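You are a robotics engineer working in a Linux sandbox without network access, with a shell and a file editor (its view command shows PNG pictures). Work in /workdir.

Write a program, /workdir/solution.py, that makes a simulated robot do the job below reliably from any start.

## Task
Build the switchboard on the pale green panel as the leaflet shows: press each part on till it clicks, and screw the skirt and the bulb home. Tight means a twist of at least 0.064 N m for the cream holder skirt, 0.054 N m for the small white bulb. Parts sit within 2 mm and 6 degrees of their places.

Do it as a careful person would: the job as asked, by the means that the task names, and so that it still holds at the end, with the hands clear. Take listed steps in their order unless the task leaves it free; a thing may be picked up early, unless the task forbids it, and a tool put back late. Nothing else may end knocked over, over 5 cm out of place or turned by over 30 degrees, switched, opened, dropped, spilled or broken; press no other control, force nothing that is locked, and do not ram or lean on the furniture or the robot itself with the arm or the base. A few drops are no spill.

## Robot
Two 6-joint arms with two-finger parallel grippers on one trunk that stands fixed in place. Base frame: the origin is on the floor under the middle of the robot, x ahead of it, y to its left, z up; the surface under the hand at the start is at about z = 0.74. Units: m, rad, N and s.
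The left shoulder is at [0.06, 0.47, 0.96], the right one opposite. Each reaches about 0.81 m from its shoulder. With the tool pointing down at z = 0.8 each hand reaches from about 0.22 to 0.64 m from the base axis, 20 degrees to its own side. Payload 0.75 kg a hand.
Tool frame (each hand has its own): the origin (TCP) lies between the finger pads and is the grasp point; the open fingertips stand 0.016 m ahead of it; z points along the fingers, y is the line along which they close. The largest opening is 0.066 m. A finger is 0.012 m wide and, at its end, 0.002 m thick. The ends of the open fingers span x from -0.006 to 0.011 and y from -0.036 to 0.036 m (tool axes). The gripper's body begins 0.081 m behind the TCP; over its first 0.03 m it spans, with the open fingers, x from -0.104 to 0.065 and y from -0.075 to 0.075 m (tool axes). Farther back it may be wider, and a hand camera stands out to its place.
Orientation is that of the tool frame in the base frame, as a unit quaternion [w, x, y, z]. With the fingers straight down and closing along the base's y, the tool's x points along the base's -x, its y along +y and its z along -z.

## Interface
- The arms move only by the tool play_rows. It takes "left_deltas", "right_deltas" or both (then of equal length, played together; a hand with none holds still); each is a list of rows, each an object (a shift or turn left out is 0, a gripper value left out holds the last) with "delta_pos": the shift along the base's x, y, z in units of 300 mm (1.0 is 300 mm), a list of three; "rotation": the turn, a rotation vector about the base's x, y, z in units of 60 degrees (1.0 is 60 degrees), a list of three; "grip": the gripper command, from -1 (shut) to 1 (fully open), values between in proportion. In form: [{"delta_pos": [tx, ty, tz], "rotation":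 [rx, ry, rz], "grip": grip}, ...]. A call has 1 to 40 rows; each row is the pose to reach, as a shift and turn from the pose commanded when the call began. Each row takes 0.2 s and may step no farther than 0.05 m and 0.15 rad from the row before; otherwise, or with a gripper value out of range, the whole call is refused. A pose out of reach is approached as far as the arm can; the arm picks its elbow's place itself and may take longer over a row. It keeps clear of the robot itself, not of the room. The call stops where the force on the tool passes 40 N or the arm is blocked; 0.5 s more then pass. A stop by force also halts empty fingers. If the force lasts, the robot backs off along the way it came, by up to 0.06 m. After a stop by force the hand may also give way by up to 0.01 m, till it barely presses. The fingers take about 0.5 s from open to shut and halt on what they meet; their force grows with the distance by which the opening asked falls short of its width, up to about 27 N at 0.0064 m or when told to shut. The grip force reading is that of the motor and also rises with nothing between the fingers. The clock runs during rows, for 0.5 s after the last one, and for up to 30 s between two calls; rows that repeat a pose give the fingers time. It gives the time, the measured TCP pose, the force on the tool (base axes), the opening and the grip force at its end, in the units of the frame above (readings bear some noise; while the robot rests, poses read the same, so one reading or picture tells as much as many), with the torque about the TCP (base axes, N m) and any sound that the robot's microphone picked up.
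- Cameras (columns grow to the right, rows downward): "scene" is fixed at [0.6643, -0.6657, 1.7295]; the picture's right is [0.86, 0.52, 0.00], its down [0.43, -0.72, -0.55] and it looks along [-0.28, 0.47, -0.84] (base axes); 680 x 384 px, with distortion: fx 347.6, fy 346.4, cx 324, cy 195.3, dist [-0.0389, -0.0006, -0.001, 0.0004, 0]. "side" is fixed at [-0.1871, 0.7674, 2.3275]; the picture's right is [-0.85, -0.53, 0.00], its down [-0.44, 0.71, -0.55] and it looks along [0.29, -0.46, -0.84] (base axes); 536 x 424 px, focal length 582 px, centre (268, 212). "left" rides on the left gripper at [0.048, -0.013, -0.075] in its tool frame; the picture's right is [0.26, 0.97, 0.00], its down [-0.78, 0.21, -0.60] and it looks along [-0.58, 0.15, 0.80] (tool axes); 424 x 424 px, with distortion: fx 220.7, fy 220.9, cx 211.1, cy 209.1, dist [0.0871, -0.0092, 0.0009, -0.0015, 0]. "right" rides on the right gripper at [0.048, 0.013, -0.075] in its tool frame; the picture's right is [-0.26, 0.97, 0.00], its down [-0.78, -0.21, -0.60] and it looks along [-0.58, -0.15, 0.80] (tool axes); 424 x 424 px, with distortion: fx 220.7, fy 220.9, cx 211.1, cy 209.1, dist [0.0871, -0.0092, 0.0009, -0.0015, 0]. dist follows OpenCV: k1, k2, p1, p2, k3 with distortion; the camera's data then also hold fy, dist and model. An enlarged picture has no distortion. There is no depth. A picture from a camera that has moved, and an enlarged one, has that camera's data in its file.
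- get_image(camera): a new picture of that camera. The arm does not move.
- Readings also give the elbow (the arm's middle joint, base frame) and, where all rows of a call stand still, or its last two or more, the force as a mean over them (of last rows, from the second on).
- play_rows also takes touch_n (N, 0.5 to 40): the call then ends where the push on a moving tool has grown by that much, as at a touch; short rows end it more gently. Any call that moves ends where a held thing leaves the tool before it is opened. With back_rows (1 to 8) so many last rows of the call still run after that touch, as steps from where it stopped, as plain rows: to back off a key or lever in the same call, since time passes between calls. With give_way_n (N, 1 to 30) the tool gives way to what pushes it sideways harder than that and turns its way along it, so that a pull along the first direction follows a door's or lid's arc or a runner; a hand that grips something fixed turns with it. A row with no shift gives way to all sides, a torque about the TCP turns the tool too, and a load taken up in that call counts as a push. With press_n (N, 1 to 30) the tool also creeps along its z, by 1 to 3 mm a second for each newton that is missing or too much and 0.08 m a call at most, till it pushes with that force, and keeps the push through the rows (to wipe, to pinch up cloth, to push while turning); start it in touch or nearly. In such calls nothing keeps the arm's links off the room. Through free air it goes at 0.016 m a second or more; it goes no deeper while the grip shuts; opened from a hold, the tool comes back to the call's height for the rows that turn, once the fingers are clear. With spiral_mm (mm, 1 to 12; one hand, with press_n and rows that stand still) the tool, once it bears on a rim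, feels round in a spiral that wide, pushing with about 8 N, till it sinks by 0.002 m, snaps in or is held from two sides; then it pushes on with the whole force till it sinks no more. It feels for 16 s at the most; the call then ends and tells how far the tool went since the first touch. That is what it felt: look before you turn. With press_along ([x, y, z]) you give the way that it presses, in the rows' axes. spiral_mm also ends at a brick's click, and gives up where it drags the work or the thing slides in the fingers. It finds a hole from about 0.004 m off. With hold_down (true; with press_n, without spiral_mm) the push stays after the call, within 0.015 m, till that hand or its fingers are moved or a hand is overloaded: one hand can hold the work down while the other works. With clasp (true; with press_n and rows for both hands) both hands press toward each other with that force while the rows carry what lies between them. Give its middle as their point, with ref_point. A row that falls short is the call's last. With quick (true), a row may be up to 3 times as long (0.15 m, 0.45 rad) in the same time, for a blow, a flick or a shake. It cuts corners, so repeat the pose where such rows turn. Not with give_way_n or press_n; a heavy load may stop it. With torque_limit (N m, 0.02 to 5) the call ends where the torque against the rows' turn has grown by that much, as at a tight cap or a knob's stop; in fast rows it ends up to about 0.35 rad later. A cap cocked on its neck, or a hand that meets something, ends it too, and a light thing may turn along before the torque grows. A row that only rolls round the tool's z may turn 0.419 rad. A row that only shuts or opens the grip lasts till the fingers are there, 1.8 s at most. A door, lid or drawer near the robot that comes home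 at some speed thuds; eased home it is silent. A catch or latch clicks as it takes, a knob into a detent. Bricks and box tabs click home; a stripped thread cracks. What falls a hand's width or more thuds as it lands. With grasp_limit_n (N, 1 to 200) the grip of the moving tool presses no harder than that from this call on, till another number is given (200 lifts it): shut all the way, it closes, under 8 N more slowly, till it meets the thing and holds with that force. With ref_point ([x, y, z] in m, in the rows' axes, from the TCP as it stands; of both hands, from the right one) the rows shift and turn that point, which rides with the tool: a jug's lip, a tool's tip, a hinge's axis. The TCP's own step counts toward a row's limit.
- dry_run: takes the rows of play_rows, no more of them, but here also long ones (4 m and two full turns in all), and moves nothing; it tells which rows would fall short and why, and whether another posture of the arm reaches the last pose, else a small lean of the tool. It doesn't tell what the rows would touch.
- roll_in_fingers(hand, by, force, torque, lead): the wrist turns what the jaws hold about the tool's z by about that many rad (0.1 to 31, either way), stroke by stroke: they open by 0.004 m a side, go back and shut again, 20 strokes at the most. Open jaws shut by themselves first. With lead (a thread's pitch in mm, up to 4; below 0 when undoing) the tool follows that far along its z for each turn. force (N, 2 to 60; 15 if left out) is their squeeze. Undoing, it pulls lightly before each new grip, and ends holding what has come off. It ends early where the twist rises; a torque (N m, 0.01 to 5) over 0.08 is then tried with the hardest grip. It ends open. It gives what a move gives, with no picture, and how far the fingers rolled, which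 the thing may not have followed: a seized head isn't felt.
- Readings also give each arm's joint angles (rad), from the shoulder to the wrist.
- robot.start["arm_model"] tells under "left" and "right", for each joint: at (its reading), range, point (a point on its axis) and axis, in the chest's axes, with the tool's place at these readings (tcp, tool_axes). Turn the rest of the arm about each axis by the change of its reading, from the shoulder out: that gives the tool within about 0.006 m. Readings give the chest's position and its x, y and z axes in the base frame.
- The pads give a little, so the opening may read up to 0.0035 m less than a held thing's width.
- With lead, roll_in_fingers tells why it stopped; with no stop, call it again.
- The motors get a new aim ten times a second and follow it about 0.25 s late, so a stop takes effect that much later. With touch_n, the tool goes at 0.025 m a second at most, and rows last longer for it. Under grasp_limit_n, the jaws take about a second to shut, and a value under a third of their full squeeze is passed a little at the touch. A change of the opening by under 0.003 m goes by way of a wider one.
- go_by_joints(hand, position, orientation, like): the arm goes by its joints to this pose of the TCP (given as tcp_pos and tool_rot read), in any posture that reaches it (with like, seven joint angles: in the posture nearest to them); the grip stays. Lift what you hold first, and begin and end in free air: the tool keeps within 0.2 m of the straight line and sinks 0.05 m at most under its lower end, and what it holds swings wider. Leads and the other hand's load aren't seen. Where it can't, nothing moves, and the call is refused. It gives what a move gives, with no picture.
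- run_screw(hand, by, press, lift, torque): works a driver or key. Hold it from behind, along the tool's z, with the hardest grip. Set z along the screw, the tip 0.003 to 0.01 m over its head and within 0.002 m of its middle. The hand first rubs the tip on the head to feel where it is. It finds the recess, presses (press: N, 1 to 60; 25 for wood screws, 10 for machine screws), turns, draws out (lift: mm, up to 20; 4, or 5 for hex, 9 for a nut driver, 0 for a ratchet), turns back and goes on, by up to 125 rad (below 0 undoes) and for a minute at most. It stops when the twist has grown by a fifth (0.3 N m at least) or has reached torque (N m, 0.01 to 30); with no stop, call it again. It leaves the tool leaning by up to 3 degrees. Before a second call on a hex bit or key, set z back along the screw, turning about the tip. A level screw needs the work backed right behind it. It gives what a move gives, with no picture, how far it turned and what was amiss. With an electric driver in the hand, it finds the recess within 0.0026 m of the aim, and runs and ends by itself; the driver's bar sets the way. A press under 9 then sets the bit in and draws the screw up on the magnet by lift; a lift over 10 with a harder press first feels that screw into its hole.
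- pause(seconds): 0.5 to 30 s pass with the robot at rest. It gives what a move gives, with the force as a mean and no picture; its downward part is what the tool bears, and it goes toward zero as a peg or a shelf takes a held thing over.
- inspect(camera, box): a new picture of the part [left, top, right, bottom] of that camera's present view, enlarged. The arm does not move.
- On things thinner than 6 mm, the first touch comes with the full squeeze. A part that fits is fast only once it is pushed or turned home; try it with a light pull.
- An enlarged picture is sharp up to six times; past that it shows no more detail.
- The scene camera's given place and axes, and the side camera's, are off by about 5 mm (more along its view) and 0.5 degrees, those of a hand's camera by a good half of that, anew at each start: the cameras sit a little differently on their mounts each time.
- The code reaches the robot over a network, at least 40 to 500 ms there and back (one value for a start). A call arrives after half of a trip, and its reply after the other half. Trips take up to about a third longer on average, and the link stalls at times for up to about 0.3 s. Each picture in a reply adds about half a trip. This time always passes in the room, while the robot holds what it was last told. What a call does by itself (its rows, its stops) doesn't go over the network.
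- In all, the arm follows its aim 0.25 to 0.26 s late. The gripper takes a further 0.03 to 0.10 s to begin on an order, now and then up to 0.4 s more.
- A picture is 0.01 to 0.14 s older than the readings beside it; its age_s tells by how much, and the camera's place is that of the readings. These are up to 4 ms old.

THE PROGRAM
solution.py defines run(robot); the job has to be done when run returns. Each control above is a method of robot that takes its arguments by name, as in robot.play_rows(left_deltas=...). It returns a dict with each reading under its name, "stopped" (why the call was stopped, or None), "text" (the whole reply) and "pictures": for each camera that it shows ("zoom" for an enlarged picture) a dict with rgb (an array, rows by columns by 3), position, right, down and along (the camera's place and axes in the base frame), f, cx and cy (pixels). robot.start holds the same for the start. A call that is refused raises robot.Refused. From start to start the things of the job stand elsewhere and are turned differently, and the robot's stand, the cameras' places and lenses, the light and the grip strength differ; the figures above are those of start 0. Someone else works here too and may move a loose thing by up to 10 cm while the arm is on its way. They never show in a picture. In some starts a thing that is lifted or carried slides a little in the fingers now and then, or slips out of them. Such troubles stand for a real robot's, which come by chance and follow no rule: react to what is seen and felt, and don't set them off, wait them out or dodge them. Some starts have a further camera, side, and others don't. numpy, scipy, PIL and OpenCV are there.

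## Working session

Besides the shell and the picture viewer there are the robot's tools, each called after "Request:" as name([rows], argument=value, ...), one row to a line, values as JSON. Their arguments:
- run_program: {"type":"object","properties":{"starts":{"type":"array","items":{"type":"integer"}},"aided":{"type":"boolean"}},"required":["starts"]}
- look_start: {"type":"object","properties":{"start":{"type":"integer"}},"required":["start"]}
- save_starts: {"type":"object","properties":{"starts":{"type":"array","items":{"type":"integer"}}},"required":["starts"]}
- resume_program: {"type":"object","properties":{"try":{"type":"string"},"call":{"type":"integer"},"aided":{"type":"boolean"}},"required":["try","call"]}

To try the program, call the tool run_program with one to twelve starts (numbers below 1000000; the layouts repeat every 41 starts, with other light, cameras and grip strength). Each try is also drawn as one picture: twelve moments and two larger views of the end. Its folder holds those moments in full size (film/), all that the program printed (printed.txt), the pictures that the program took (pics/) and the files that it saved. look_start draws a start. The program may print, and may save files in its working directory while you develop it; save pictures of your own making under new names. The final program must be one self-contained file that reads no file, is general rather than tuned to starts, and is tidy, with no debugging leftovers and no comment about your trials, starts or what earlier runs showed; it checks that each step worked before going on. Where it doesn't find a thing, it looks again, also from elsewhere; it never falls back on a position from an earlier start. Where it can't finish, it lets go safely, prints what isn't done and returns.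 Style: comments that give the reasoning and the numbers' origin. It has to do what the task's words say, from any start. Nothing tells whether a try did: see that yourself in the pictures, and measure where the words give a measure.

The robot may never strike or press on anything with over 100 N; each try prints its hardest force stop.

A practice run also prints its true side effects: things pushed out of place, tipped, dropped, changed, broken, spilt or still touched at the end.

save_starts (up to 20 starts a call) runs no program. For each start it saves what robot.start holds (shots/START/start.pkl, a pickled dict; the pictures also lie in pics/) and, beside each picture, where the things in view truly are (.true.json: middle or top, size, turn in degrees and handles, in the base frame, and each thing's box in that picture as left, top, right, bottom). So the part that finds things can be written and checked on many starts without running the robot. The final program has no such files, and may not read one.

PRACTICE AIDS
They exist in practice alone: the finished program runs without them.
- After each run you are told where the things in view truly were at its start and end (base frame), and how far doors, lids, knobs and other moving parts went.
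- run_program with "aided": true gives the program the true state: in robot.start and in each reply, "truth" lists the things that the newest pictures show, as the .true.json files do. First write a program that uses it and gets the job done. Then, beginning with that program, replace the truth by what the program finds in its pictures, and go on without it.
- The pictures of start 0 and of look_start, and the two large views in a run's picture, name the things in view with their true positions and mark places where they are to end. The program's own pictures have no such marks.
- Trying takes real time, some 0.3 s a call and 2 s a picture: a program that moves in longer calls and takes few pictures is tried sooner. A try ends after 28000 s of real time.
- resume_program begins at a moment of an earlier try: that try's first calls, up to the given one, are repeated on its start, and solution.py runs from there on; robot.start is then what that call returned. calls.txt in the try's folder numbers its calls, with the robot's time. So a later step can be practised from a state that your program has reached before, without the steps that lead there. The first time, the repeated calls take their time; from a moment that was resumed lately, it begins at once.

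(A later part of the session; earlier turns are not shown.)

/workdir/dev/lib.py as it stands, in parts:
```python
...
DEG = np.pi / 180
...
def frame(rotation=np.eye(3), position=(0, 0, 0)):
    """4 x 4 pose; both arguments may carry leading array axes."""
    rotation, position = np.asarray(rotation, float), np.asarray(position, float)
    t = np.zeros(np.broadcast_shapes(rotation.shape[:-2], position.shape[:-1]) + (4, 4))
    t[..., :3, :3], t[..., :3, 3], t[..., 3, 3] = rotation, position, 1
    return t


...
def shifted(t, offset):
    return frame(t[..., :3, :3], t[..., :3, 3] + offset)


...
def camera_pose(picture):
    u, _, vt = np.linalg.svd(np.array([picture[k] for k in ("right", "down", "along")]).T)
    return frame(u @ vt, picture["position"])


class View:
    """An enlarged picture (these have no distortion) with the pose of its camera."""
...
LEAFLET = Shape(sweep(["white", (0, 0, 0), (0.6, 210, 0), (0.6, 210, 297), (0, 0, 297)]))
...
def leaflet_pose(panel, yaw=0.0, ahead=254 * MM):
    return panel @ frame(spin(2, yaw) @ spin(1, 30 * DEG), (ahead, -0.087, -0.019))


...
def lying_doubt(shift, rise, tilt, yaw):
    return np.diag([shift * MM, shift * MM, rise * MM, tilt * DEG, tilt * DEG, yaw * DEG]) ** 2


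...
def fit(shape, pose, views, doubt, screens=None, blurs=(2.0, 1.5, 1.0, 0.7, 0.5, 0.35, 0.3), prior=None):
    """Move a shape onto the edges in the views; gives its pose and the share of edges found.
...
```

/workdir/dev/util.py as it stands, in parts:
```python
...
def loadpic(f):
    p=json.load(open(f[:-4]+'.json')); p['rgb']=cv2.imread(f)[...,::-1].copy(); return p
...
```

```bash
cd /workdir; cat src/g_plan.py src/h_work.py
```

```text
# ---------------------------------------------------------------------------------------------
# Planning grasps
# ---------------------------------------------------------------------------------------------

# The middle of the patch on which the fingertips bear (tool frame).
PINCH = np.array([2.5, 0, 11]) * MM
# How much wider than the part the fingers stand to take it, and to let it go in its seat.
TAKING_GAP, LEAVING_GAP = 11 * MM, 5 * MM
# What setting a part down and taking it again costs, in the units of rate_poses.
REGRASP = 7.0


class Grasps:
    """Ways to hold a kind of part: tool poses in its frame, with their widths and costs.

    The part's own symmetry gives the rest of them, such as those with the hand turned round.
    """

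    def __init__(self, kind):
        half_x, half_y, low, high = kind.band
        heights = np.linspace(low + 4.5 * MM, high - 2 * MM, 3 if high - low > 10 * MM else 2)
        faces = [(0, half_y, half_x), (np.pi / 2, half_x, half_y)][:2 if len(kind.turns) == 2 else 1]
        rows = []
        for (azimuth, half, length), lean, z in itertools.product(faces, np.arange(-180, 180, 7.5), heights):
            rotation = spin(2, azimuth) @ spin(1, lean * DEG) @ DOWNWARD
            for aside in (0,) if kind.shape.rounded else (0, -0.45 * length, 0.45 * length):
                point = spin(2, azimuth) @ [aside, 0, z]
                # A deep grip across the narrow side, over the middle, is the steadiest.
                cost = (z - heights[0]) / (12 * MM) + 2.5 * (aside != 0) + 0.8 * (half > length)
                rows.append((frame(rotation, point - rotation @ PINCH), 2 * half, cost))
        self.poses, self.widths, self.costs = map(np.array, zip(*rows))
        keep = self.widths + TAKING_GAP <= FULL_OPENING
        for width in np.unique(self.widths):
            which = self.widths == width
            own = clearance(self.poses[which], hand_at(width + 4 * MM), kind.solids(np.eye(4)))
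            keep[which] &= own > 0.8 * MM
        self.poses, self.widths, self.costs = self.poses[keep], self.widths[keep], self.costs[keep]


def way_out(tools):
    """The direction nearest to straight up along which open fingers leave what is between them."""
    closing = tools[..., :3, 1]
    return unit(UP - closing * closing[..., 2:])


def rate_poses(arm, tools, openings, solids):
    """What working at each of the tool poses costs; infinite where the arm or hand can't be."""
    costs = np.full(len(tools), np.inf)
    # Beyond 60 degrees of lean the hand meets the table, and so it does rolled by 40 degrees.
    ids = np.flatnonzero((tools[:, 2, 2] < -0.47) & (np.abs(tools[:, 2, 1]) < 0.64))
    q = arm.joints_for(tools[ids])
    room = np.minimum(arm.room(q), arm.room(arm.joints_for(shifted(tools[ids], 0.03 * UP))) + 0.02)
    fits = (room > 0.02) & (np.abs(q[:, 3]) < 1.9)
    ids, q, room = ids[fits], q[fits], room[fits]
    # Near a straight elbow or wrist the arm is less exact and reads more friction.
    costs[ids] = (3 * (1 + tools[ids, 2, 2]) + 12 * tools[ids, 2, 1] ** 2 + 0.4 * q[:, 3] ** 2
                  + 8 * np.maximum(0.15 - room, 0) + 6 * np.maximum(0.55 - q[:, 4], 0)
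                  + 4 * np.maximum(1.0 - q[:, 2], 0))
    body = clearance(tools[ids], HAND_BODY, solids, 16 * MM)
    costs[ids] += np.where(body > 4 * MM, 3 * (1 - body / (16 * MM)) ** 2, np.inf)
    ids = ids[np.isfinite(costs[ids])]
    for opening in np.unique(openings[ids]):
        which = ids[openings[ids] == opening]
        tips = clearance(tools[which], fingers_at(opening), solids, 5 * MM)
        costs[which] += np.where(tips > 0.8 * MM, 4 * (1 - tips / (5 * MM)) ** 2, np.inf)
    return costs


def rate_places(arm, kind, places, grasps, openings, solids):
    """For each place of a part and each grasp: the least cost, and which of its turns has it."""
    costs = []
    for some in np.array_split(places, len(places) // 16 + 1):
        tools = (some[:, None] @ kind.turns)[:, :, None] @ grasps
        spread = np.broadcast_to(openings, tools.shape[:3]).ravel()
        costs.append(rate_poses(arm, tools.reshape(-1, 4, 4), spread, solids).reshape(tools.shape[:3]))
    costs = np.concatenate(costs)
    return costs.min(1), costs.argmin(1)


def levelled(thing):
    """A round part's pose, turned about its own axis so that its x is level."""
    if not thing.kind.shape.rounded:
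        return thing.pose
    return thing.pose @ frame(spin(2, np.arctan2(-thing.pose[2, 0], thing.pose[2, 1])))


def free_spots(arms, room, thing, rng):
    """Bare, flat places (x, y) to set the thing down on: some for both arms, some for each."""
    radius = thing.kind.shape.radius
    # This range of the panel's frame keeps off the table's edge and off the cables.
    local = rng.uniform((-0.162 + radius, -0.52, 0), (0.2, 0.33, 0), (1500, 3))
    spots = carry(room.panel, local)
    spots[:, 2] = room.floor(spots)
    rim = room.floor(spots[:, None] + (radius + 4 * MM) * spin(2, np.arange(8) * np.pi / 4)[:, 0])
    solids = [s for name, s in room.fixtures().items() if name not in ("table", "board")]
    solids += [s for t in room.things if t is not thing for s in t.kind.solids(t.pose)]
    free = np.min([solid.distance(spots + 6 * MM * UP) for solid in solids], 0) - radius
    good = (np.ptp(rim, axis=1) < 1 * MM) & (free > 10 * MM) & (spots[:, 2] < room.panel[2, 3] - 5 * MM)
    spots, crowding = spots[good, :2], np.maximum(45 * MM - free[good], 0)
    # At 0.43 m from its shoulder a hand can lean to all sides.
    astray = np.abs([np.linalg.norm(spots - arm.shoulder[:2], axis=1) - 0.43 for arm in arms])
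    chosen, taken = [], np.zeros(len(spots))
    for awkward in [astray.max(0)] * 4 + list(astray) * 2:
        chosen.append(spots[(awkward + 3 * crowding + taken).argmin()])
        taken += np.linalg.norm(spots - chosen[-1], axis=1) < 60 * MM
    return np.array(chosen)


class Planner:
    """The cheapest way of one thing to its seat, if need be by way of places on the table.

    Setting it down and taking it again hands it to the other arm, turns it, or, with the hand
    leaning first one way and then the other, stands it up.
    """

    def __init__(self, arms, room, thing, seat, rng):
        self.arms, self.room, self.thing, self.seat, self.rng = arms, room, thing, seat, rng
        self.kind, self.grasps = thing.kind, Grasps(thing.kind)
        self.solids = {arm: room.solids(arm, thing) for arm in arms}
        self.places, self.to_go = seat[None][:0], np.zeros(0)

    def rate(self, arm, places, grasps, openings):
        return rate_places(arm, self.kind, places, grasps, openings, self.solids[arm])

    def add_places(self, tipped):
        """Lay out the places on the table, and the cost from each of them to the seat."""
        kind, grasps = self.kind, self.grasps
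        yaws = np.arange(0, 360 / len(kind.turns), 15) * DEG
        rotations = list(spin(2, yaws)) if kind.stands else []
        if tipped:
            rotations += list(spin(2, np.arange(0, 360, 30) * DEG) @ kind.rests[1])
        spots = free_spots(self.arms, self.room, self.thing, self.rng)
        self.places = resting(kind.shape, np.tile(rotations, (len(spots), 1, 1)),
                              np.repeat(spots, len(rotations), 0), self.room)
        there = np.hstack([self.rate(arm, self.places, grasps.poses, grasps.widths + TAKING_GAP)[0]
                           + grasps.costs / 2 for arm in self.arms])
        holding = np.hstack([self.rate(arm, self.seat[None], grasps.poses, grasps.widths + LEAVING_GAP)[0][0]
                             + grasps.costs / 2 for arm in self.arms])
        for _ in range(5):
            self.to_go = REGRASP + (there + holding).min(1)
            holding = np.minimum(holding, (there + self.to_go[:, None]).min(0))
        self.holding = dict(zip(self.arms, np.split(holding, len(self.arms))))

    def taking(self):
        """The arm, the thing's pose to count from, and the grasp with its width."""
        grasps, pose = self.grasps, levelled(self.thing)
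        takes = {arm: self.rate(arm, pose[None], grasps.poses, grasps.widths + TAKING_GAP)
                 for arm in self.arms}
        if not len(self.places):
            self.holding = {arm: self.rate(arm, self.seat[None], grasps.poses, grasps.widths + LEAVING_GAP)[0][0]
                            + grasps.costs / 2 for arm in self.arms}
        totals = np.array([takes[arm][0][0] + grasps.costs / 2 + self.holding[arm] for arm in self.arms])
        if totals.min() > REGRASP + 2 and not len(self.places):
            self.add_places(pose[2, 2] < 0.8 or not self.kind.stands)
            return self.taking()
        if not np.isfinite(totals.min()):
            raise Trouble(f"no grasp takes the {self.thing.name} to its seat")
        which, k = np.unravel_index(totals.argmin(), totals.shape)
        arm = self.arms[which]
        log('  plan', arm.name, 'total %.1f take %.1f' % (totals.min(), takes[arm][0][0, k]), 'pinch', carry(grasps.poses[k], PINCH[None])[0] * 1e3, 'lean in part %.0f' % (angle_between(grasps.poses[k, :3, 2], -UP) / DEG), np.sign(grasps.poses[k, 2, 0]), 'w %.0f' % (grasps.widths[k] * 1e3))  #DEV
        return arm, pose @ self.kind.turns[takes[arm][1][0, k]], grasps.poses[k], grasps.widths[k]

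    def placing(self, arm, grasp, width, seat_too=True):
        """Where the thing goes next as it is really held, and whether that is its seat."""
        cost, turned = self.rate(arm, self.seat[None], grasp[None], np.array([width + LEAVING_GAP]))
        direct = cost[0, 0] if seat_too else np.inf
        if direct > REGRASP + 2 and not len(self.places):
            self.add_places(self.thing.pose[2, 2] < 0.8 or not self.kind.stands)
        if len(self.places):
            costs, turns = self.rate(arm, self.places, grasp[None], np.array([width + TAKING_GAP]))
            k = (costs[:, 0] + np.minimum(self.to_go, 99)).argmin()
            log('  place: direct %.1f via %.1f + %.1f' % (direct, costs[k, 0], self.to_go[k]), self.places[k, :3, 3], 'up %.1f' % self.places[k, 2, 2])  #DEV
            if costs[k, 0] + min(self.to_go[k], 99) < direct:
                return self.places[k] @ self.kind.turns[turns[k, 0]], False
        if not np.isfinite(direct):
            raise Trouble(f"no place for the {self.thing.name} as it is held")
        return self.seat @ self.kind.turns[turned[0, 0]], True


def find_way(arm, goal, points, solids):
    """Joint angles, a row apart, that take the points (tool frame) clear of the solids to the goal.

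    The lowest way wins, so that a part that slips has not far to fall. If none leaves 15 mm,
    or as much as its two ends do, the widest is taken.
    """
    start, best = arm.q, (-np.inf, None)
    need = min(15 * MM, 0.85 * clearance(arm.pose_at(np.array([start, goal])), points, solids).min())
    heights = (0, 0.025, 0.05, 0.09, 0.14, 0.22)
    for first, last, fold in sorted(itertools.product(heights, heights, (0, 0.35, 0.7)),
                                    key=lambda way: way[0] + way[1] + 0.3 * way[2]):
        corners = np.array([start, arm.raised(start, first), arm.raised(goal, last), goal])
        # Folding the elbow draws the hand in, away from the leaflet.
        middle = corners[1:3].mean(0) + fold * np.array([0, -0.6, 1, 0, -0.4, 0])
        corners = np.insert(corners, 2, np.clip(middle, JOINT_LOW, JOINT_HIGH) if fold else middle, 0)
        fine = np.vstack([np.linspace(a, b, int(np.abs(b - a).max() / 0.035) + 2)
                          for a, b in zip(corners, corners[1:])])
        least = clearance(arm.pose_at(fine[::4]), points, solids, 0.02).min()
        if least > best[0]:
            least = clearance(arm.pose_at(fine), points, solids, 0.02).min()
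            best = max(best, (least, corners), key=lambda entry: entry[0])
        if best[0] >= need:
            break
    least, corners = best
    if least < min(need, 3 * MM):
        raise Trouble("no free way for the hand")
    return [q for a, b in zip(corners, corners[1:]) if (a != b).any() for q in arm.joint_line(a, b)] or [goal]
# ---------------------------------------------------------------------------------------------
# Getting about and looking
# ---------------------------------------------------------------------------------------------

# The leaflet's steps: the part, its seat, how high it sits above the panel, and over what
# depth it slides in (mm).
STEPS = [("breaker", "breaker", 0, 4), ("white base", "white base", 0, 4),
         ("brown base", "brown base", 0, 4), ("white carrier", "white base", 8, 11),
         ("brown carrier", "brown base", 8, 11), ("switch", "switch 1", 0, 4),
         ("switch", "switch 2", 0, 4), ("switch", "switch 3", 0, 4), ("bush", "bush 1", 0, 4),
         ("bush", "bush 2", 0, 4), ("regulator", "regulator", 0, 4), ("lamp body", "lamp body", 0, 4),
         ("knob", "regulator", 24, 10), ("lens", "lamp body", 17, 8), ("holder", "holder", 0, 4),
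         ("outlet base", "outlet base", 0, 4), ("skirt", "holder", 14, 24),
         ("cover", "outlet base", 13, 7), ("bulb", "holder", 16, 22)]


def square(middle, half_x, half_y):
    return middle + np.array([(a * half_x, b * half_y, 0) for a in (-1, 1) for b in (-1, 1)])


class Eyes:
    """Moves the hands through free air and keeps the picture of the room up to date."""

    def __init__(self, robot):
        self.arms = [Arm(robot, name) for name in ("right", "left")]
        self.kinds, self.rng = part_kinds(), np.random.default_rng(0)
        self.wanted = [step[0] for step in STEPS]
        self.active = None
        # The panel stands about here; this only tells the first look where to go.
        self.room = Room(frame(position=(0.41, 0.08, PANEL_Z)))

    # ----- getting about

    def parked(self, arm):
        return arm.joints_for(frame(spin(2, 0.3 * arm.side) @ DOWNWARD, (0.3, 0.55 * arm.side, 1.0)))

    def travel(self, arm, goal, opening=None, load=None, rest=1):
        """Take the arm to joint angles, with the other one parked. `load` is (thing, grasp)."""
        if self.active not in (arm, None):
            self.travel(self.active, self.parked(self.active), rest=0)
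        self.active = arm
        points = hand_at(max(arm.width, opening or 0))
        if load:
            points = np.vstack([points, carry(inverse(load[1]), load[0].kind.shape.spots[::2])])
        solids = self.room.solids(arm, load and load[0])
        arm.follow(find_way(arm, goal, points, solids), rest, opening)

    def nearest_arm(self, point):
        """The arm whose shoulder is nearer, with 8 cm allowed for the one that is at work."""
        return min(self.arms, key=lambda arm: np.linalg.norm(arm.shoulder - point) - 0.08 * (arm is self.active))

    def view_of(self, arm, target, half, distances, sight=-UP):
        """Look at a square round the target, as nearly along the line of sight as the room allows."""
        q, tools, sights = aimed_poses(arm, target, distances, self.rng, 4000, 70 * DEG)
        order = np.argsort(angle_between(sights, sight) + 0.12 * np.abs(q - arm.q).sum(1))[:200]
        order = order[clearance(tools[order], hand_at(FULL_OPENING), self.room.solids(arm)) > 25 * MM]
        if not len(order):
            return None
        self.travel(arm, q[order[0]], FULL_OPENING)
        return arm.look(target + half * np.r_[np.eye(3), -np.eye(3)], 1.0)

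    # ----- calibrating

    def find_panel(self):
        for y in (0, -0.12, 0.12, -0.06, 0.06, -0.2, 0.2):
            target = np.array([0.44, y, PANEL_Z])
            view = self.view_of(self.nearest_arm(target), target, 0.19, (0.3, 0.36))
            match = view and match_dots(view)
            if match:
                return frame(position=(view.on_level(match[1], PANEL_Z) - DOTS[match[0]]).mean(0))
        raise Trouble("the panel is not to be seen")

    def sight_panel(self, arm, count=12):
        """Look at the panel's dots from postures that differ as much as they can."""
        middle = carry(self.room.panel, DOTS).mean(0)
        q, tools, _ = aimed_poses(arm, middle, (0.21, 0.36), self.rng, 6000)
        # The arm is not calibrated yet and may be 3 cm from where it is thought to be.
        q = q[clearance(tools, HAND_BODY, self.room.solids(arm), 0.04) > 0.035]
        q = q[clearance(arm.pose_at(q), fingers_at(FULL_OPENING), self.room.solids(arm), 0.04) > 0.035]
        chosen = [0]
        while len(chosen) < count:
            apart = np.linalg.norm((q[:, None] - q[chosen]) * [3, 3, 2, 1.5, 1.5, 0.5], axis=2)
            chosen.append(apart.min(1).argmax())
        for posture in sorted(q[chosen], key=lambda posture: posture[5] * -np.sign(arm.q[5])):
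            self.travel(arm, posture, rest=2)
            view = arm.look(square(middle, 0.085, 0.125), 1.0)
            match = match_dots(view)
            if match:
                yield (arm, view, *match)

    def calibrate(self):
        for arm in self.arms:
            arm.jump(self.parked(arm))
        self.room = Room(self.find_panel())
        sightings = []
        for arm in sorted(self.arms, key=lambda arm: arm is not self.active):
            own = list(self.sight_panel(arm))
            if len(own) < 8:
                own += self.sight_panel(arm)
            if len(own) < 6:
                raise Trouble(f"the {arm.name} hand sees too little of the panel")
            sightings += own
        panel, misfit = calibrate(sightings)
        log('cal', len(sightings), panel[:3, 3], turn_vector(panel[:3, :3]) / DEG, misfit * 1e3)  #DEV
        if misfit > 1.5 * MM:
            raise Trouble("the arms could not be calibrated")
        self.room = Room(panel)

    # ----- finding parts

    def update(self, views, near=None, within=np.inf):
        """Replace the loose things near a point by those that the views show there."""
        room = self.room
        room.things = [t for t in room.things
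                       if t.seated or near is not None and np.linalg.norm((t.middle - near)[:2]) > within]
        kinds = {name: self.kinds[name] for name in dict.fromkeys(self.wanted)}
        found = find_things(views, room, kinds, self.rng, near, within + 25 * MM)
        room.things += found
        show_found(self, views, found)  #DEV
        return found

    def survey(self):
        """Look over the whole table, row by row, on a lattice that differs each time."""
        lattice = [(x, y, 0) for k, y in enumerate(np.arange(-0.58, 0.4, 0.16))
                   for x in (-0.09, 0.07, 0.23)[::(-1) ** k]]
        targets = carry(self.room.panel, lattice + self.rng.uniform(-0.02, 0.02, 3) * [1, 1, 0])
        targets[:, 2], views = BOARD_Z, []
        for arm in sorted(self.arms, key=lambda arm: arm is not self.active):
            own = targets[targets[:, 1] * arm.side > 0][::-arm.side]
            views += [self.view_of(arm, target, 0.13, (0.28, 0.33)) for target in own]
        views = [view for view in views if view]
        leaflet = find_leaflet(views, self.room.panel)
        if leaflet is not None:
            self.room.leaflet = leaflet
        self.update(views)
        self.room.unseen = []

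    def look_round(self, point, half, distances, within):
        """Look at a place from above and from aside, and take over what lies there."""
        arm = self.nearest_arm(point)
        aslant = spin(2, self.rng.choice([-1, 1]) * 60 * DEG) @ unit((point - arm.shoulder) * [1, 1, 0])
        views = [self.view_of(arm, point, half, distances, sight) for sight in (-UP, 0.7 * aslant - UP)]
        views = [view for view in views if view]
        return self.update(views, point, within) if views else []

    def search_near(self, point):
        """A part that is moved, or that falls, stays within about 12 cm of where it was."""
        self.look_round(np.r_[point[:2], BOARD_Z], 0.16, (0.27, 0.33), 0.14)

    def examine(self, thing):
        """Look closely at a thing that has been seen from afar; search near by if it has gone."""
        radius = thing.kind.shape.radius
        found = self.look_round(thing.middle, radius + 25 * MM, (0.14, 0.2), 12 * MM + radius / 2)
        for other in found:
            other.examined = np.linalg.norm(other.middle - thing.middle) < 25 * MM
        self.room.things = [t for t in self.room.things if not (t.examined and t.quality < 0.33)]
        if not any(other.examined for other in found) and thing.quality > 0.3:
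            self.search_near(thing.middle)

    def locate(self, name, seat):
        """A loose part of this name, freshly examined."""
        family = next(colours for _, colours in FAMILIES if self.kinds[name].colour in colours)
        for thing in self.room.loose():
            thing.examined = False
        for _ in range(3):
            for _ in range(8):
                loose = self.room.loose()
                named = [t for t in loose if t.name == name]
                if any(t.examined for t in named):
                    return next(t for t in named if t.examined)
                # Failing the name, it may have been taken for another part of its colour.
                named = named or [t for t in loose if t.kind.colour in family and not t.examined and (
                    t.quality < 0.45 or [u.name for u in loose].count(t.name) > self.wanted.count(t.name))]
                if not named:
                    break
                self.examine(min(named, key=lambda t: np.linalg.norm(t.middle - seat[:3, 3]) - t.quality))
            self.survey()
        raise Trouble(f"the {name} is not to be found")
```

```bash
cd /workdir; cat src/i_job.py dev/m_job.py dev/harness.py dev/m_screw.py dev/ov.py build.py dev/cfg.py
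```

```text
# ---------------------------------------------------------------------------------------------
# Handling the parts
# ---------------------------------------------------------------------------------------------

def rim(kind, at):
    """A seat's rim, which leaves its part 0.2 mm of play, and the dot in its middle."""
    half = kind.blocks[0, :1 if kind.shape.rounded else 2] / MM
    return [sweep(["green", (*half + 2.4, 0), (*half + 2.4, 4.2), (*half + 2.2, 4.2), (*half + 0.2, 2),
                   (*half + 0.2, 0)], at), plate("black", *at, 0, 4)]


def best_fit(shape, starts, view, doubt, screens, blurs):
    """The best of the fits from several starting poses, of which the first is the expected one."""
    view.doubt, fits = 0.05 * MM, []
    for start in starts:
        pose, share = fit(shape, start, [view], doubt, [screens], blurs, starts[0])
        fits.append((shifted(pose, view.shift), share))
    return max(fits, key=lambda entry: entry[1])


class Job(Eyes):
    """Takes the parts to their seats."""

    def seat_pose(self, step):
        return self.room.panel @ frame(position=np.r_[SEATS[step[1]], step[2]] * MM)

    def hover_over(self, arm, tool, way, least, points, solids):
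        """The lowest pose along a way from the tool's that leaves room to arrive from aside."""
        poses = shifted(tool, (least + np.array([0, 0.012, 0.025, 0.04]))[:, None] * way)
        room = clearance(poses, points, solids, 12 * MM) - (arm.room(arm.joints_for(poses)) < 0)
        return poses[room.argmax()]

    # ----- seeing from close by

    def see_lying(self, arm, thing, pose):
        """The pose of a thing under the hand, as this hand's camera has it from here."""
        shape = thing.kind.shape
        view = arm.look(carry(pose, shape.corners), 1.2 + 15 * MM / shape.radius)
        starts = shifted(pose, np.r_[[[0, 0, 0]], square(0, 3 * MM, 3 * MM)])
        seen, share = best_fit(shape, starts, view, lying_doubt(4, 1.5, 1.5, 4),
                               np.vstack([view.screens, self.room.screens()]), (2.5, 2, 1.5, 1, 0.7, 0.5, 0.35))
        view.odds = paint_odds(view, self.room)
        purity = paint_gain(shape, seen[None], [view])[0] / shape.spot_sizes.sum(1).mean()
        show('lying', view, [(shape, seen)], 'share %.2f purity %.2f' % (share, purity), (seen - pose)[:3, 3] * 1e3)  #DEV
        if share < 0.3:
            raise Trouble(f"the {thing.name} is not where it was")
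        return seen

    def see_held(self, arm, thing, grasp, view=None):
        """The grasp (the tool's pose in the part's frame) as the hand's camera shows it."""
        shape = thing.kind.shape
        view = view or arm.look(carry(arm.pose @ inverse(grasp), shape.corners), 1.4)
        # Between the fingers a part slides along their faces and swivels about their line.
        axes = np.kron(np.eye(2), view.tool[:3, :3])
        doubt = axes @ np.diag(np.r_[np.array([2.5, 1, 2.5]) * MM, np.array([2, 6, 2]) * DEG]) ** 2 @ axes.T
        slides = [(0, 0, 0), (0, 2, 0), (0, -2, 0), (3, 0, 0), (-3, 0, 0), (0, 0, 3), (0, 0, -3)]
        starts = view.tool @ frame(position=np.array(slides) * MM) @ inverse(grasp)
        seen, share = best_fit(shape, starts, view, doubt, view.screens, (2, 1.5, 1, 0.7, 0.5, 0.35, 0.25))
        show('held', view, [(shape, seen)], 'share %.2f w %.1f' % (share, arm.width * 1e3), change(inverse(view.tool) @ starts[0], inverse(view.tool) @ seen, shape))  #DEV
        if share < 0.3:
            raise Trouble(f"the {thing.name} is not in the fingers as it should be")
        return inverse(seen) @ view.tool

    def see_panel(self, view, point, screens):
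        """The panel's pose by the rims, dots and seated parts round a point, as this view has it."""
        panel, sweeps = self.room.panel, []
        local = carry(inverse(panel), point[None])[0]
        for name, seat, height, _ in STEPS:
            if height == 0 and np.linalg.norm(np.array(SEATS[seat]) * MM - local[:2]) < 85 * MM:
                sweeps += rim(self.kinds[name], SEATS[seat])
        for thing in self.room.things:
            place = (inverse(panel) @ thing.pose)[:3, 3]
            if thing.seated and np.linalg.norm((place - local)[:2]) < 85 * MM:
                sweeps += [(faces + place, *rest) for faces, *rest in thing.kind.shape.sweeps]
        shape = Shape(*sweeps)
        starts = shifted(panel, np.r_[[[0, 0, 0]], square(0, 1.8 * MM, 1.8 * MM)])
        seen, share = best_fit(shape, starts, view, lying_doubt(3, 1.5, 0.7, 1), screens, (2, 1.4, 1, 0.7, 0.5, 0.35))
        show('panel', view, [(shape, seen)], 'share %.2f' % share, (carry(seen, local[None])[0] - point) * 1e3, turn_vector(seen[:3, :3] @ panel[:3, :3].T) / DEG, screens=screens)  #DEV
        if share < 0.3:
            raise Trouble("the seat is not to be made out")
        return seen

    def see_both(self, arm, thing, grasp, seat):
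        """The grasp and the seat from one picture, so that the arm's own errors drop out."""
        shape, point = thing.kind.shape, seat[:3, 3]
        around = square(point, *[shape.radius + 15 * MM] * 2)
        view = arm.look(np.vstack([carry(arm.pose @ inverse(grasp), shape.corners), around]), 1.1)
        grasp = self.see_held(arm, thing, grasp, view)
        screens = np.vstack([view.screens, carry_faces(view.tool @ inverse(grasp), shape.faces)])
        correction = self.see_panel(view, point, screens) @ inverse(self.room.panel)
        return grasp, correction @ seat

    # ----- taking and setting down

    def check_hold(self, arm, thing, width):
        # The pads give, so the opening reads up to 3.5 mm under the part's width.
        if not width - 4.5 * MM < arm.width < width + 2.5 * MM:
            raise Trouble(f"the {thing.name} is not in the fingers")

    def take(self, arm, thing, pose, grasp, width):
        """Pick the thing up; gives the grasp as it has turned out."""
        opening, tool = width + TAKING_GAP, pose @ grasp
        hover = self.hover_over(arm, tool, way_out(tool), 30 * MM, hand_at(opening), self.room.solids(arm))
        self.travel(arm, arm.joints_for(hover), opening)
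        thing.pose = self.see_lying(arm, thing, pose)
        tool = thing.pose @ grasp
        arm.follow(arm.straight_line(arm.pose, shifted(tool, 18 * MM * way_out(tool)), 0.008))
        arm.move(tool, 0.006)
        arm.settle(tool, 1 * MM)
        log('  at', (arm.pose - tool)[:3, 3] * 1e3, arm.force)  #DEV
        arm.open_to(0)
        grasp = inverse(thing.pose) @ arm.pose
        self.check_hold(arm, thing, width)
        arm.move(shifted(arm.pose, 25 * MM * UP), 0.01)
        self.check_hold(arm, thing, width)
        return self.see_held(arm, thing, grasp)

    def bring(self, arm, thing, grasp, goal, height):
        """Carry the thing to at least this height over its goal."""
        points = np.vstack([hand_at(arm.width), carry(inverse(grasp), thing.kind.shape.spots)])
        hover = self.hover_over(arm, goal @ grasp, UP, height, points, self.room.solids(arm, thing))
        self.travel(arm, arm.joints_for(hover), load=(thing, grasp))

    def let_go(self, arm, opening):
        arm.open_to(opening)
        arm.move(shifted(arm.pose, 30 * MM * way_out(arm.pose)), 0.008, 0)

    def set_down(self, arm, thing, grasp, width, place):
        self.bring(arm, thing, grasp, place, 20 * MM)
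        grasp = self.see_held(arm, thing, grasp)
        tool = place @ grasp
        arm.move(shifted(tool, 6 * MM * UP), 0.008)
        # Aiming 1.5 mm too low makes sure of the touch, at a force of 2 to 3 N.
        arm.move(shifted(tool, -1.5 * MM * UP), 0.003)
        log('  down', (arm.pose - tool)[:3, 3] * 1e3, arm.force)  #DEV
        thing.pose = place
        self.let_go(arm, width + TAKING_GAP)

    def line_up(self, arm, thing, grasp, seat, depth):
        """Bring the thing to 3 mm above the seat's mouth; gives the grasp and the seat as seen there."""
        self.bring(arm, thing, grasp, seat, depth + 16 * MM)
        grasp, seen = self.see_both(arm, thing, grasp, seat)
        for _ in range(2):
            mouth = shifted(seen @ grasp, (depth + 4 * MM) * UP)
            arm.move(mouth, 0.006)
            arm.settle(mouth)
            before = seen @ grasp
            grasp, seen = self.see_both(arm, thing, grasp, seat)
            if gap(before, seen @ grasp)[0] < 1.5 * MM:
                break
        return grasp, seen

    def press_on(self, arm, thing, grasp, seat, depth):
        """Slide the part into its seat and press till it clicks."""
        grasp, seat = self.line_up(arm, thing, grasp, seat, depth)
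        tool, arm.sounds = seat @ grasp, ""
        arm.settle(shifted(tool, (depth + 3 * MM) * UP))
        state(arm, grasp, seat, 'mouth')  #DEV
        arm.move(tool, 0.002, 0)
        state(arm, grasp, seat, 'in')  #DEV
        # The servos are springs: these aims press straight down with each force in turn.
        slack, give = arm.aim, arm.jacobian(arm.q)[:3].T @ -UP / STIFFNESS
        for force in (4, 8, 12, 16, 20):
            if "snap" in arm.sounds or arm.play([slack + force * give]):
                break
            state(arm, grasp, seat, 'F%d' % force)  #DEV
        if "snap" not in arm.sounds:
            raise Trouble(f"the {thing.name} did not click")

    def fit_part(self, step):
        """One grasp's worth of a step; tells whether the part is now in its seat."""
        name, depth = step[0], step[3] * MM
        thing = self.locate(name, self.seat_pose(step))
        planner = Planner(self.arms, self.room, thing, self.seat_pose(step), self.rng)
        arm, pose, grasp, width = planner.taking()
        grasp = self.take(arm, thing, pose, grasp, width)
        goal, is_seat = planner.placing(arm, grasp, width)
        if not is_seat:
            self.set_down(arm, thing, grasp, width, goal)
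            return False
        self.press_on(arm, thing, grasp, goal, depth)
        thing.pose, thing.seated = self.seat_pose(step), True
        self.let_go(arm, width + LEAVING_GAP)
        return True
def run(robot):
    robot=Counted(robot)
    if RESUME: job=restore(robot,'/workdir/runs/'+RESUME)
    else:
        job=Job(robot); job.calibrate(); dump(job,'cal'); job.survey()
    for k,step in list(enumerate(STEPS))[len(STEPS)-len(job.wanted):LAST]:
        dump(job,'%02d'%k); log('=====',step)
        for _ in range(6):
            if job.fit_part(step): break
        job.wanted.pop(0)
    dump(job,'end')
import pickle,time,os,sys,traceback,io
np.set_printoptions(precision=2,suppress=True,linewidth=200)
LOG=open('log.txt','w'); ST=dict(n=0,calls=0,t=0,t0=time.time())
def log(*a): print(*a,file=LOG,flush=True)
def draw(shape,pose,v,im,screens=None):
    ids,m=shape.outline(carry(inverse(pose),v.eye[None])[0]); p=carry(pose,shape.edge_points[ids]); k=~hidden(p,v.eye,v.screens if screens is None else screens)
    for a,w in zip(v.project(p[k])[0],m[k]): cv2.circle(im,tuple(np.round(a.clip(-999,999)*16).astype(int)),12,(255,0,255) if w>.5 else (0,255,255),-1,cv2.LINE_AA,4)
def show(tag,view,items,*words,screens=None):
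    ST['n']+=1; im=view.rgb.copy(); name='%03d_%s'%(ST['n'],tag)
    for s,p in items: draw(s,p,view,im,screens)
    cv2.imwrite('ov_'+name+'.jpg',im[...,::-1],[1,88]); log('   ',name,*words)
    pickle.dump(({k:x for k,x in view.__dict__.items() if k not in('tensor','odds')},[p for _,p in items]),open('v_'+name+'.pkl','wb'))
def show_found(job,views,found):
    words=['%s %.0f q%.2f (%.0f %.0f)'%(f.name,angle_between(f.pose[:3,2],UP)/DEG,f.quality,*f.middle[:2]*1e3) for f in found]
    for k,v in enumerate(views): show('see' if len(views)<3 else 'survey',v,[(f.kind.shape,f.pose) for f in found if v.contains(v.project(f.middle)[0],-30)],*(['; '.join(words)] if k==0 else [])) if k==0 or len(views)<3 else pickle.dump(({k:x for k,x in v.__dict__.items() if k not in('tensor','odds')},[]),open('v_%03d_survey%02d.pkl'%(ST['n'],k),'wb'))
def change(a,b,shape): return '%s %s'%((carry(b,shape.middle[None])-carry(a,shape.middle[None]))[0]*1e3,turn_vector(b[:3,:3]@a[:3,:3].T)/DEG)
def extra(reply):
    return [l[:150] for l in reply['text'].split('\n') if not l.startswith(('left_','right_','chest','time','stops so far')) and 'joints allow' not in l]
def state(arm,grasp,seat,tag):
    d=inverse(seat)@arm.pose@inverse(grasp); log('    ',tag,(seat[:3,:3]@d[:3,3])*1e3,turn_vector(d[:3,:3])/DEG,arm.force,'%.1f'%(arm.width*1e3),extra(arm.reply))
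class Counted:
    def __init__(s,r): s.r=r; s.start=r.start; s.Refused=r.Refused
    def __getattr__(s,n):
        def f(**k):
            out=getattr(s.r,n)(**k); ST['calls']+=1; ST['t']=out.get('time',ST['t'])
            if out.get('stopped') or 'heard' in out['text']: log('  !! call',ST['calls'],n,extra(out))
            return out
        return f
def dump(job,tag):
    for a in job.arms: a.reply={k:x for k,x in a.reply.items() if k!='pictures'}
    b=io.BytesIO(); dd={k:x for k,x in job.__dict__.items() if k!='kinds'}
    def pack(o):
        if isinstance(o,Counted): return ('robot',)
        if isinstance(o,Kind): return ('kind',next(n for n,k in job.kinds.items() if k is o))
        if isinstance(o,(Room,Thing,Solid)): return ('obj',type(o).__name__,{k:pack(x) for k,x in o.__dict__.items()})
        if isinstance(o,Arm): return ('arm',o.name)
        if isinstance(o,list): return ('list',[pack(x) for x in o])
        return ('raw',o)
    pickle.dump((ST['calls'],{a.name:{k:pack(x) for k,x in a.__dict__.items()} for a in job.arms},{k:pack(x) for k,x in dd.items()}),open('state_%s.pkl'%tag,'wb'))
    log('== state',tag,'call',ST['calls'],'t %.0f real %.0f'%(ST['t'],time.time()-ST['t0']))
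def restore(robot,path):
    ST['calls'],arms,dd=pickle.load(open(path,'rb')); job=Job.__new__(Job); job.kinds=part_kinds(); A={n:Arm.__new__(Arm) for n in arms}
    def un(p):
        if p[0]=='robot': return robot
        if p[0]=='kind': return job.kinds[p[1]]
        if p[0]=='arm': return A[p[1]]
        if p[0]=='list': return [un(x) for x in p[1]]
        if p[0]=='obj': c=globals()[p[1]]; o=c.__new__(c); o.__dict__.update({k:un(x) for k,x in p[2].items()}); return o
        return p[1]
    for n,d in arms.items(): A[n].__dict__.update({k:un(x) for k,x in d.items()})
    job.__dict__.update({k:un(x) for k,x in dd.items()}); return job
def run(robot):
    robot=Counted(robot); job=restore(robot,'/workdir/runs/013_start0/state_end.pkl'); room=job.room
    for step in (STEPS[16],STEPS[18]):
        name,depth=step[0],step[3]*MM; log('=====',step)
        for _ in range(4):
            thing=job.locate(name,job.seat_pose(step)); pl=Planner(job.arms,room,thing,job.seat_pose(step),job.rng)
            a,pose,grasp,w=pl.taking(); grasp=job.take(a,thing,pose,grasp,w); goal,fin=pl.placing(a,grasp,w)
            if fin: break
            job.set_down(a,thing,grasp,w,goal)
        grasp,seat=job.line_up(a,thing,grasp,goal,depth); tool=seat@grasp
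        for z in np.arange(step[3]+2,-3,-2):
            a.follow([a.joints_for(shifted(tool,z*MM*UP))],rest=0); state(a,grasp,seat,'z%d'%z); h=(inverse(seat)@a.pose@inverse(grasp))[2,3]*1e3
            if h-z>4: break
        thing.pose=a.pose@inverse(grasp); thing.seated=True; job.let_go(a,w+8*MM)
        def look(tag):
            v=a.look(carry(thing.pose,thing.kind.shape.corners),1.5); p,sh=best_fit(thing.kind.shape,shifted(thing.pose,np.array([0,-3,3,-6])[:,None]*MM*UP),v,lying_doubt(2,4,4,1),v.screens,(3,2,1.5,1,.7,.5,.35)); show(tag,v,[(thing.kind.shape,p)],'%.2f'%sh,(p-seat)[:3,3]*1e3,'tilt %.1f'%(angle_between(p[:3,2],UP)/DEG)); return p
        thing.pose=look('set'); c=carry(thing.pose,[[0,0,.014 if name=='skirt' else .052]])[0]; c[:2]=seat[:2,3]
        T0=frame(DOWNWARD,c-DOWNWARD@PINCH); q=a.joints_for(T0); A=frame(position=c)
        def at(ang,dz=0): return shifted(A@frame(spin(2,ang))@inverse(A)@T0,dz*UP)
        a0=q[5]+1.3; log('J6 at 0',q[5],a.joints_for(at(a0))[5],a.joints_for(at(a0-2.6))[5])
        job.travel(a,a.joints_for(at(a0,.035)),w+10*MM); a.move(at(a0,.015)); a.move(at(a0),.005); a.settle(at(a0)); dz=0; total=0; done=False
        for stroke in range(7):
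            a.open_to(0,grasp_limit_n=12); z0=a.pose[2,3]; log(' stroke',stroke,'w %.1f'%(a.width*1e3),a.squeeze,a.torque,a.force)
            for k in range(1,6):
                angs=a0-.52*(k-1)-np.arange(1,5)*.13; a.follow(list(a.joints_for(np.array([at(x,dz-.003) for x in angs]))),rest=0); total+=.52
                log('   %4.0f'%(total/DEG),'z %.1f'%((a.pose[2,3]-T0[2,3])*1e3),(a.pose-at(angs[-1]))[:2,3]*1e3,'lag6 %.2f'%((a.aim[5]-a.read[5])/DEG),'lag4 %.2f'%((a.aim[3]-a.read[3])/DEG),a.torque,a.force,'%.1f'%(a.width*1e3),extra(a.reply))
                if abs(a.torque[2])>.3 or 'crack' in a.reply['text']: done=True; break
            dz=a.pose[2,3]-T0[2,3]; a.open_to(w+10*MM); look('turned')
            if done: break
            a.follow(list(a.joints_for(np.array([at(x,dz) for x in np.linspace(angs[-1],a0,21)[1:]])))); a.settle(at(a0,dz))
        job.let_go(a,w+10*MM); thing.pose=look('end'); a.open_to(w+14*MM,grasp_limit_n=200)
import sys; sys.path.insert(0,'/workdir/dev')
from util import *
d=sys.argv[1]; pat=sys.argv[2] if len(sys.argv)>2 else '*'; S=int(sys.argv[3]) if len(sys.argv)>3 else 280; n=int(sys.argv[4]) if len(sys.argv)>4 else 6
fs=sorted(f for p in pat.split(',') for f in glob.glob('/workdir/runs/%s*/ov_%s*.jpg'%(d,p))); ims=[]
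for f in fs:
    im=cv2.resize(cv2.imread(f)[...,::-1],(S,S),interpolation=cv2.INTER_AREA).copy(); cv2.putText(im,f.split('ov_')[-1][:-4],(3,14),0,.45,(255,255,0),1,cv2.LINE_AA); ims.append(im)
save('a.png',grid(ims,min(n,len(ims)))); print(len(fs))
import glob,sys,re
src=''.join(open(f).read().rstrip('\n')+'\n\n\n' for f in sorted(glob.glob('/workdir/src/*.py'))).rstrip('\n')+'\n'
clean=''.join(l for l in src.splitlines(True) if not l.rstrip().endswith('#DEV'))
open('/workdir/dev/lib.py','w').write(clean)
if len(sys.argv)>1: src+='\n\n'+open('/workdir/dev/harness.py').read()+''.join('\n\n'+open(f).read() for f in sys.argv[1:])
else: src=clean
open('/workdir/solution.py','w').write(src); compile(src,'solution.py','exec')
RESUME=None; LAST=16
```

```bash
cd /workdir; cat dev/util.py dev/det0.py; ls runs/013_start0 | head -50; ls runs/013_start0 | wc -l; ls shots/0 shots/0/pics; du -sh runs; df -h /workdir | tail -1
```

```text
import cv2, numpy as np, json, pickle, glob
def proj(p, X):
    R=np.array([p['right'],p['down'],p['along']]); c=(np.asarray(X)-np.array(p['position']))@R.T
    x=c[...,0]/c[...,2]; y=c[...,1]/c[...,2]
    if 'dist' in p:
        k1,k2,p1,p2,k3=p['dist']; r2=x*x+y*y; r2=np.minimum(r2,4); d=1+k1*r2+k2*r2**2+k3*r2**3
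        x,y=x*d+2*p1*x*y+p2*(r2+2*x*x), y*d+p1*(r2+2*y*y)+2*p2*x*y
    u=np.stack([p['f']*x+p['cx'],p.get('fy',p['f'])*y+p['cy']],-1)
    u[c[...,2]<=0]=-1e4
    return u
def topdown(p,z=0.755,res=0.0015,xr=(0.2,0.85),yr=(-0.75,0.7)):
    xs=np.arange(xr[1],xr[0],-res); ys=np.arange(yr[1],yr[0],-res)
    X=np.stack(np.broadcast_arrays(xs[:,None],ys[None,:],z),-1)
    u=proj(p,X).astype(np.float32)
    return cv2.remap(p['rgb'],u[...,0],u[...,1],cv2.INTER_CUBIC)
def loadpic(f):
    p=json.load(open(f[:-4]+'.json')); p['rgb']=cv2.imread(f)[...,::-1].copy(); return p
def save(name,rgb): cv2.imwrite('/workdir/view/'+name,np.ascontiguousarray(rgb[...,::-1]))
def grid(ims,n):
    h=max(i.shape[0] for i in ims); w=max(i.shape[1] for i in ims)
    ims=[np.pad(i,((0,h-i.shape[0]),(0,w-i.shape[1]),(0,0))) for i in ims]
    while len(ims)%n: ims.append(np.zeros_like(ims[0]))
    return np.vstack([np.hstack(ims[i:i+n]) for i in range(0,len(ims),n)])
def stitch(pics,F=1000.):
    """zoom pictures of one camera pose -> one picture"""
    lo=np.min([[-p['cx']/p['f'],-p['cy']/p['f']] for p in pics],0); hi=np.max([[(424-p['cx'])/p['f'],(424-p['cy'])/p['f']] for p in pics],0)
    W,H=((hi-lo)*F).astype(int); can=np.zeros((H,W,3),np.uint8)
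    for p in pics:
        s=F/p['f']; M=np.array([[s,0,-p['cx']*s-lo[0]*F],[0,s,-p['cy']*s-lo[1]*F]])
        w=cv2.warpAffine(p['rgb'],M,(W,H),flags=cv2.INTER_CUBIC); m=cv2.erode(cv2.warpAffine(np.ones(p['rgb'].shape[:2],np.uint8),M,(W,H)),np.ones((7,7)))
        can[m>0]=w[m>0]
    q=dict(pics[0]); q.update(rgb=can,f=F,cx=-lo[0]*F,cy=-lo[1]*F); return q
from fit2 import *
import lib
K=part_kinds(); rng=np.random.default_rng(0)
def check(found,truth,out=print):
    used=set(); off=[]
    for t in truth:
        n=NAMES[t['name']]; d=[np.linalg.norm(f.middle-t['centre']) for f in found]; k=int(np.argmin(d)); f=found[k]; tilt=angle_between(f.pose[:3,2],UP)/DEG
        if d[k]>.02: out('  MISSED',n,t['centre'],t['tilt']); continue
        used.add(k); dt=abs(tilt-t['tilt'])
        if f.name!=n or dt>7 or f.quality<.5 or d[k]>.009: out('  ',n,t['tilt'],'->',f.name,'%.0f q%.2f'%(tilt,f.quality),(f.middle-t['centre'])*1e3)
    out('   others:',[(f.name,'%.0f q%.2f'%(angle_between(f.pose[:3,2],UP)/DEG,f.quality),tuple(f.middle.round(3).tolist())) for k,f in enumerate(found) if k not in used])
if __name__=='__main__':
  for r in sys.argv[1:]:
    d=pickle.load(open('/workdir/runs/%s/data.pkl'%r,'rb')); room=Room(d['P']); V=[mk(v) for v in d['survey']]
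    for v in V: v.doubt=1.2*MM
    t0=time.time(); room.leaflet=find_leaflet(V,room.panel); t1=time.time(); found=find_things(V,room,K,rng); print(r,'time',t1-t0,time.time()-t1); check(found,d['truth'])
    for i in range(0,len(d['close']),3):
        t=d['close'][i][0]; vs=[mk(v) for _,v in d['close'][i:i+2]]; t0=time.time()
        f=find_things(vs,room,K,rng,np.array(t['centre']),.04); print(NAMES[t['name']],t['tilt'],[(x.name,'%.0f q%.2f'%(angle_between(x.pose[:3,2],UP)/DEG,x.quality),'%.1f'%(np.linalg.norm(x.middle-t['centre'])*1e3)) for x in f],'%.1fs'%(time.time()-t0))
calls.txt
film
film.png
log.txt
ov_001_survey.jpg
ov_002_see.jpg
ov_003_see.jpg
ov_004_lying.jpg
ov_005_held.jpg
ov_006_held.jpg
ov_007_see.jpg
ov_008_see.jpg
ov_009_lying.jpg
ov_010_held.jpg
ov_011_held.jpg
ov_012_panel.jpg
ov_013_held.jpg
ov_014_panel.jpg
ov_015_held.jpg
ov_016_panel.jpg
ov_017_see.jpg
ov_018_see.jpg
ov_019_lying.jpg
ov_020_held.jpg
ov_021_held.jpg
ov_022_see.jpg
ov_023_see.jpg
ov_024_lying.jpg
ov_025_held.jpg
ov_026_held.jpg
ov_027_panel.jpg
ov_028_held.jpg
ov_029_panel.jpg
ov_030_see.jpg
ov_031_see.jpg
ov_032_lying.jpg
ov_033_held.jpg
ov_034_held.jpg
ov_035_see.jpg
ov_036_see.jpg
ov_037_lying.jpg
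ov_038_held.jpg
ov_039_held.jpg
ov_040_panel.jpg
ov_041_held.jpg
ov_042_panel.jpg
ov_043_see.jpg
ov_044_see.jpg
ov_045_lying.jpg
ov_046_held.jpg
391
shots/0:
pics
start.pkl

shots/0/pics:
000_left.json
000_left.png
000_left.true.json
000_right.json
000_right.png
000_right.true.json
000_scene.json
000_scene.png
000_scene.true.json
000_side.json
000_side.png
000_side.true.json
529M	runs
/dev/vda        252G  2.2G   80G   3% /
```

```bash
cd /workdir; cat dev/fit2.py | head -20; cat > dev/leaf0.py <<'E'
from fit2 import *
P=np.load('/workdir/dev/panels.npy'); ims=[]
for s in range(40):
    p=loadpic('/workdir/shots/%d/pics/000_scene.png'%s); Kc=np.array([[p['f'],0,p['cx']],[0,p['fy'],p['cy']],[0,0,1]]); Kn=np.array([[p['f'],0,p['cx']],[0,p['f'],p['cy']],[0,0,1]])
    q=dict(p); q['rgb']=cv2.undistort(p['rgb'],Kc,np.array(p['dist']),None,Kn); v=View(q,camera_pose(p)); v.screens=np.zeros((0,4,3)); v.doubt=.001
    panel=frame(position=(P[s][0],P[s][1],.763))
    fits=[fit(LEAFLET,shifted(leaflet_pose(panel,yaw*DEG),[dx,dy,0]),[v],lying_doubt(25,2,1.5,5),blurs=(15,12,10,8,6,6,4,3,3)) for yaw in (-6,0,6) for dy in (-.08,-.04,0,.04,.08) for dx in (0,)]
    pose,sh=max(fits,key=lambda e:e[1]); print(s,'%.2f'%sh,P[s][:2].round(3),pose[:2,3].round(3),((pose-panel)[:2,3]*1e3).round(0),'yaw %.1f'%(np.arctan2(-pose[0,1],pose[1,1])/DEG))
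E
cd dev; python3 leaf0.py
```

```text
import sys,time; sys.path.insert(0,'/workdir/dev')
from util import *; from lib import *; from shapes0 import T,NAMES
np.set_printoptions(precision=2,suppress=True,linewidth=200)
def mk(d):
    v=View.__new__(View); v.__dict__.update(d); v.doubt=.7*MM; v.screens=carry(v.tool,finger_faces(v.width).reshape(-1,3)).reshape(-1,4,3); return v
def build(t): return Shape(*[sweep(r,a) for r,a in t])
def draw(shape,pose,v,S=300,im=None):
    if im is None: im=cv2.resize(v.rgb,(S,S),interpolation=cv2.INTER_AREA)
    ids,m=shape.outline(carry(inverse(pose),v.eye[None])[0]); p=carry(pose,shape.edge_points[ids]); k=~hidden(p,v.eye,v.screens)
    u=(v.project(p[k])[0]+.5)*im.shape[0]/424-.5
    for a,w in zip(u,m[k]): cv2.circle(im,tuple(np.round(a*16).astype(int)),10,(255,0,255) if w>.5 else (0,255,255),-1,cv2.LINE_AA,4)
    return im
def doubt(t,r): return np.diag([t*MM]*3+[r*DEG]*3)**2
def items(runs):
    for r in runs:
        d=pickle.load(open(r+'/data.pkl','rb'))
        for i in range(0,len(d['close']),3):
            t=d['close'][i][0]; yield NAMES.get(t['name'],t['name']),t,[mk(v) for _,v in d['close'][i:i+3]]
def from_truth(s,t,vs):
    best=None
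0 0.95 [ 0.39 -0.07] [ 0.65 -0.2 ] [ 254. -137.] yaw -1.5
1 0.87 [0.42 0.18] [0.67 0.04] [ 250. -134.] yaw -1.4
2 0.85 [ 0.46 -0.03] [ 0.71 -0.11] [251. -85.] yaw 4.9
3 0.89 [ 0.41 -0.01] [ 0.66 -0.09] [255. -82.] yaw 0.4
4 0.92 [ 0.42 -0.07] [ 0.67 -0.17] [ 246. -102.] yaw 1.7
5 0.91 [0.42 0.06] [ 0.67 -0.02] [247. -79.] yaw -1.4
6 0.90 [0.41 0.12] [0.66 0.03] [252. -96.] yaw -1.5
7 0.87 [ 0.41 -0.02] [ 0.65 -0.17] [ 237. -146.] yaw 2.3
8 0.92 [0.47 0.1 ] [ 0.71 -0.02] [ 244. -118.] yaw 2.1
9 0.89 [0.41 0.1 ] [ 0.66 -0.02] [ 250. -117.] yaw -4.4
10 0.85 [0.42 0.01] [ 0.67 -0.05] [245. -58.] yaw -2.4
11 0.86 [ 0.41 -0.02] [ 0.67 -0.11] [260. -84.] yaw 3.6
12 0.87 [0.41 0.08] [ 0.66 -0.01] [254. -88.] yaw 4.8
13 0.86 [ 0.41 -0.02] [ 0.65 -0.12] [ 235. -102.] yaw -0.1
14 0.91 [0.47 0.12] [0.71 0.05] [249. -74.] yaw -2.4
15 0.85 [0.46 0.03] [ 0.72 -0.08] [ 263. -107.] yaw 0.0
16 0.74 [0.41 0.07] [0.66 0.01] [256. -62.] yaw 3.3
17 0.93 [0.36 0.04] [ 0.6  -0.06] [243. -93.] yaw -1.0
18 0.93 [ 0.42 -0.02] [ 0.66 -0.12] [ 242. -104.] yaw -0.2
19 0.61 [ 0.41 -0.03] [ 0.66 -0.06] [248. -30.] yaw 9.2
20 0.89 [ 0.43 -0.06] [ 0.67 -0.16] [238. -98.] yaw 5.1
21 0.78 [ 0.46 -0.01] [ 0.71 -0.22] [ 252. -213.] yaw -2.4
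22 0.77 [0.41 0.08] [ 0.65 -0.03] [ 237. -109.] yaw 0.3
23 0.81 [0.46 0.23] [0.69 0.13] [ 231. -104.] yaw 1.8
24 0.82 [0.46 0.08] [0.7 0. ] [239. -82.] yaw 0.2
25 0.91 [0.42 0.13] [0.67 0.02] [ 252. -113.] yaw -0.7
26 0.93 [0.42 0.08] [0.67 0.01] [247. -74.] yaw -0.0
27 0.81 [0.42 0.1 ] [ 0.66 -0.03] [ 241. -121.] yaw -0.4
28 0.85 [0.41 0.08] [ 0.66 -0.01] [245. -89.] yaw -1.2
29 0.86 [0.41 0.09] [ 0.65 -0.02] [ 245. -111.] yaw 0.1
30 0.93 [0.41 0.03] [ 0.66 -0.08] [ 255. -109.] yaw -0.0
31 0.80 [ 0.41 -0.01] [ 0.66 -0.1 ] [248. -82.] yaw 1.1
32 0.89 [0.41 0.09] [ 0.66 -0.01] [ 243. -109.] yaw -0.6
33 0.75 [0.4  0.19] [0.65 0.07] [ 250. -116.] yaw -0.6
34 0.71 [ 0.42 -0.02] [ 0.65 -0.11] [237. -92.] yaw 2.7
35 0.79 [0.41 0.08] [0.65 0.01] [238. -62.] yaw 7.4
36 0.75 [0.42 0.18] [0.66 0.09] [240. -97.] yaw 1.4
37 0.91 [0.41 0.09] [ 0.65 -0.05] [ 246. -134.] yaw 0.6
38 0.88 [0.4  0.18] [0.65 0.07] [ 253. -119.] yaw 1.4
39 0.91 [0.41 0.07] [ 0.66 -0.02] [252. -89.] yaw -2.2
```

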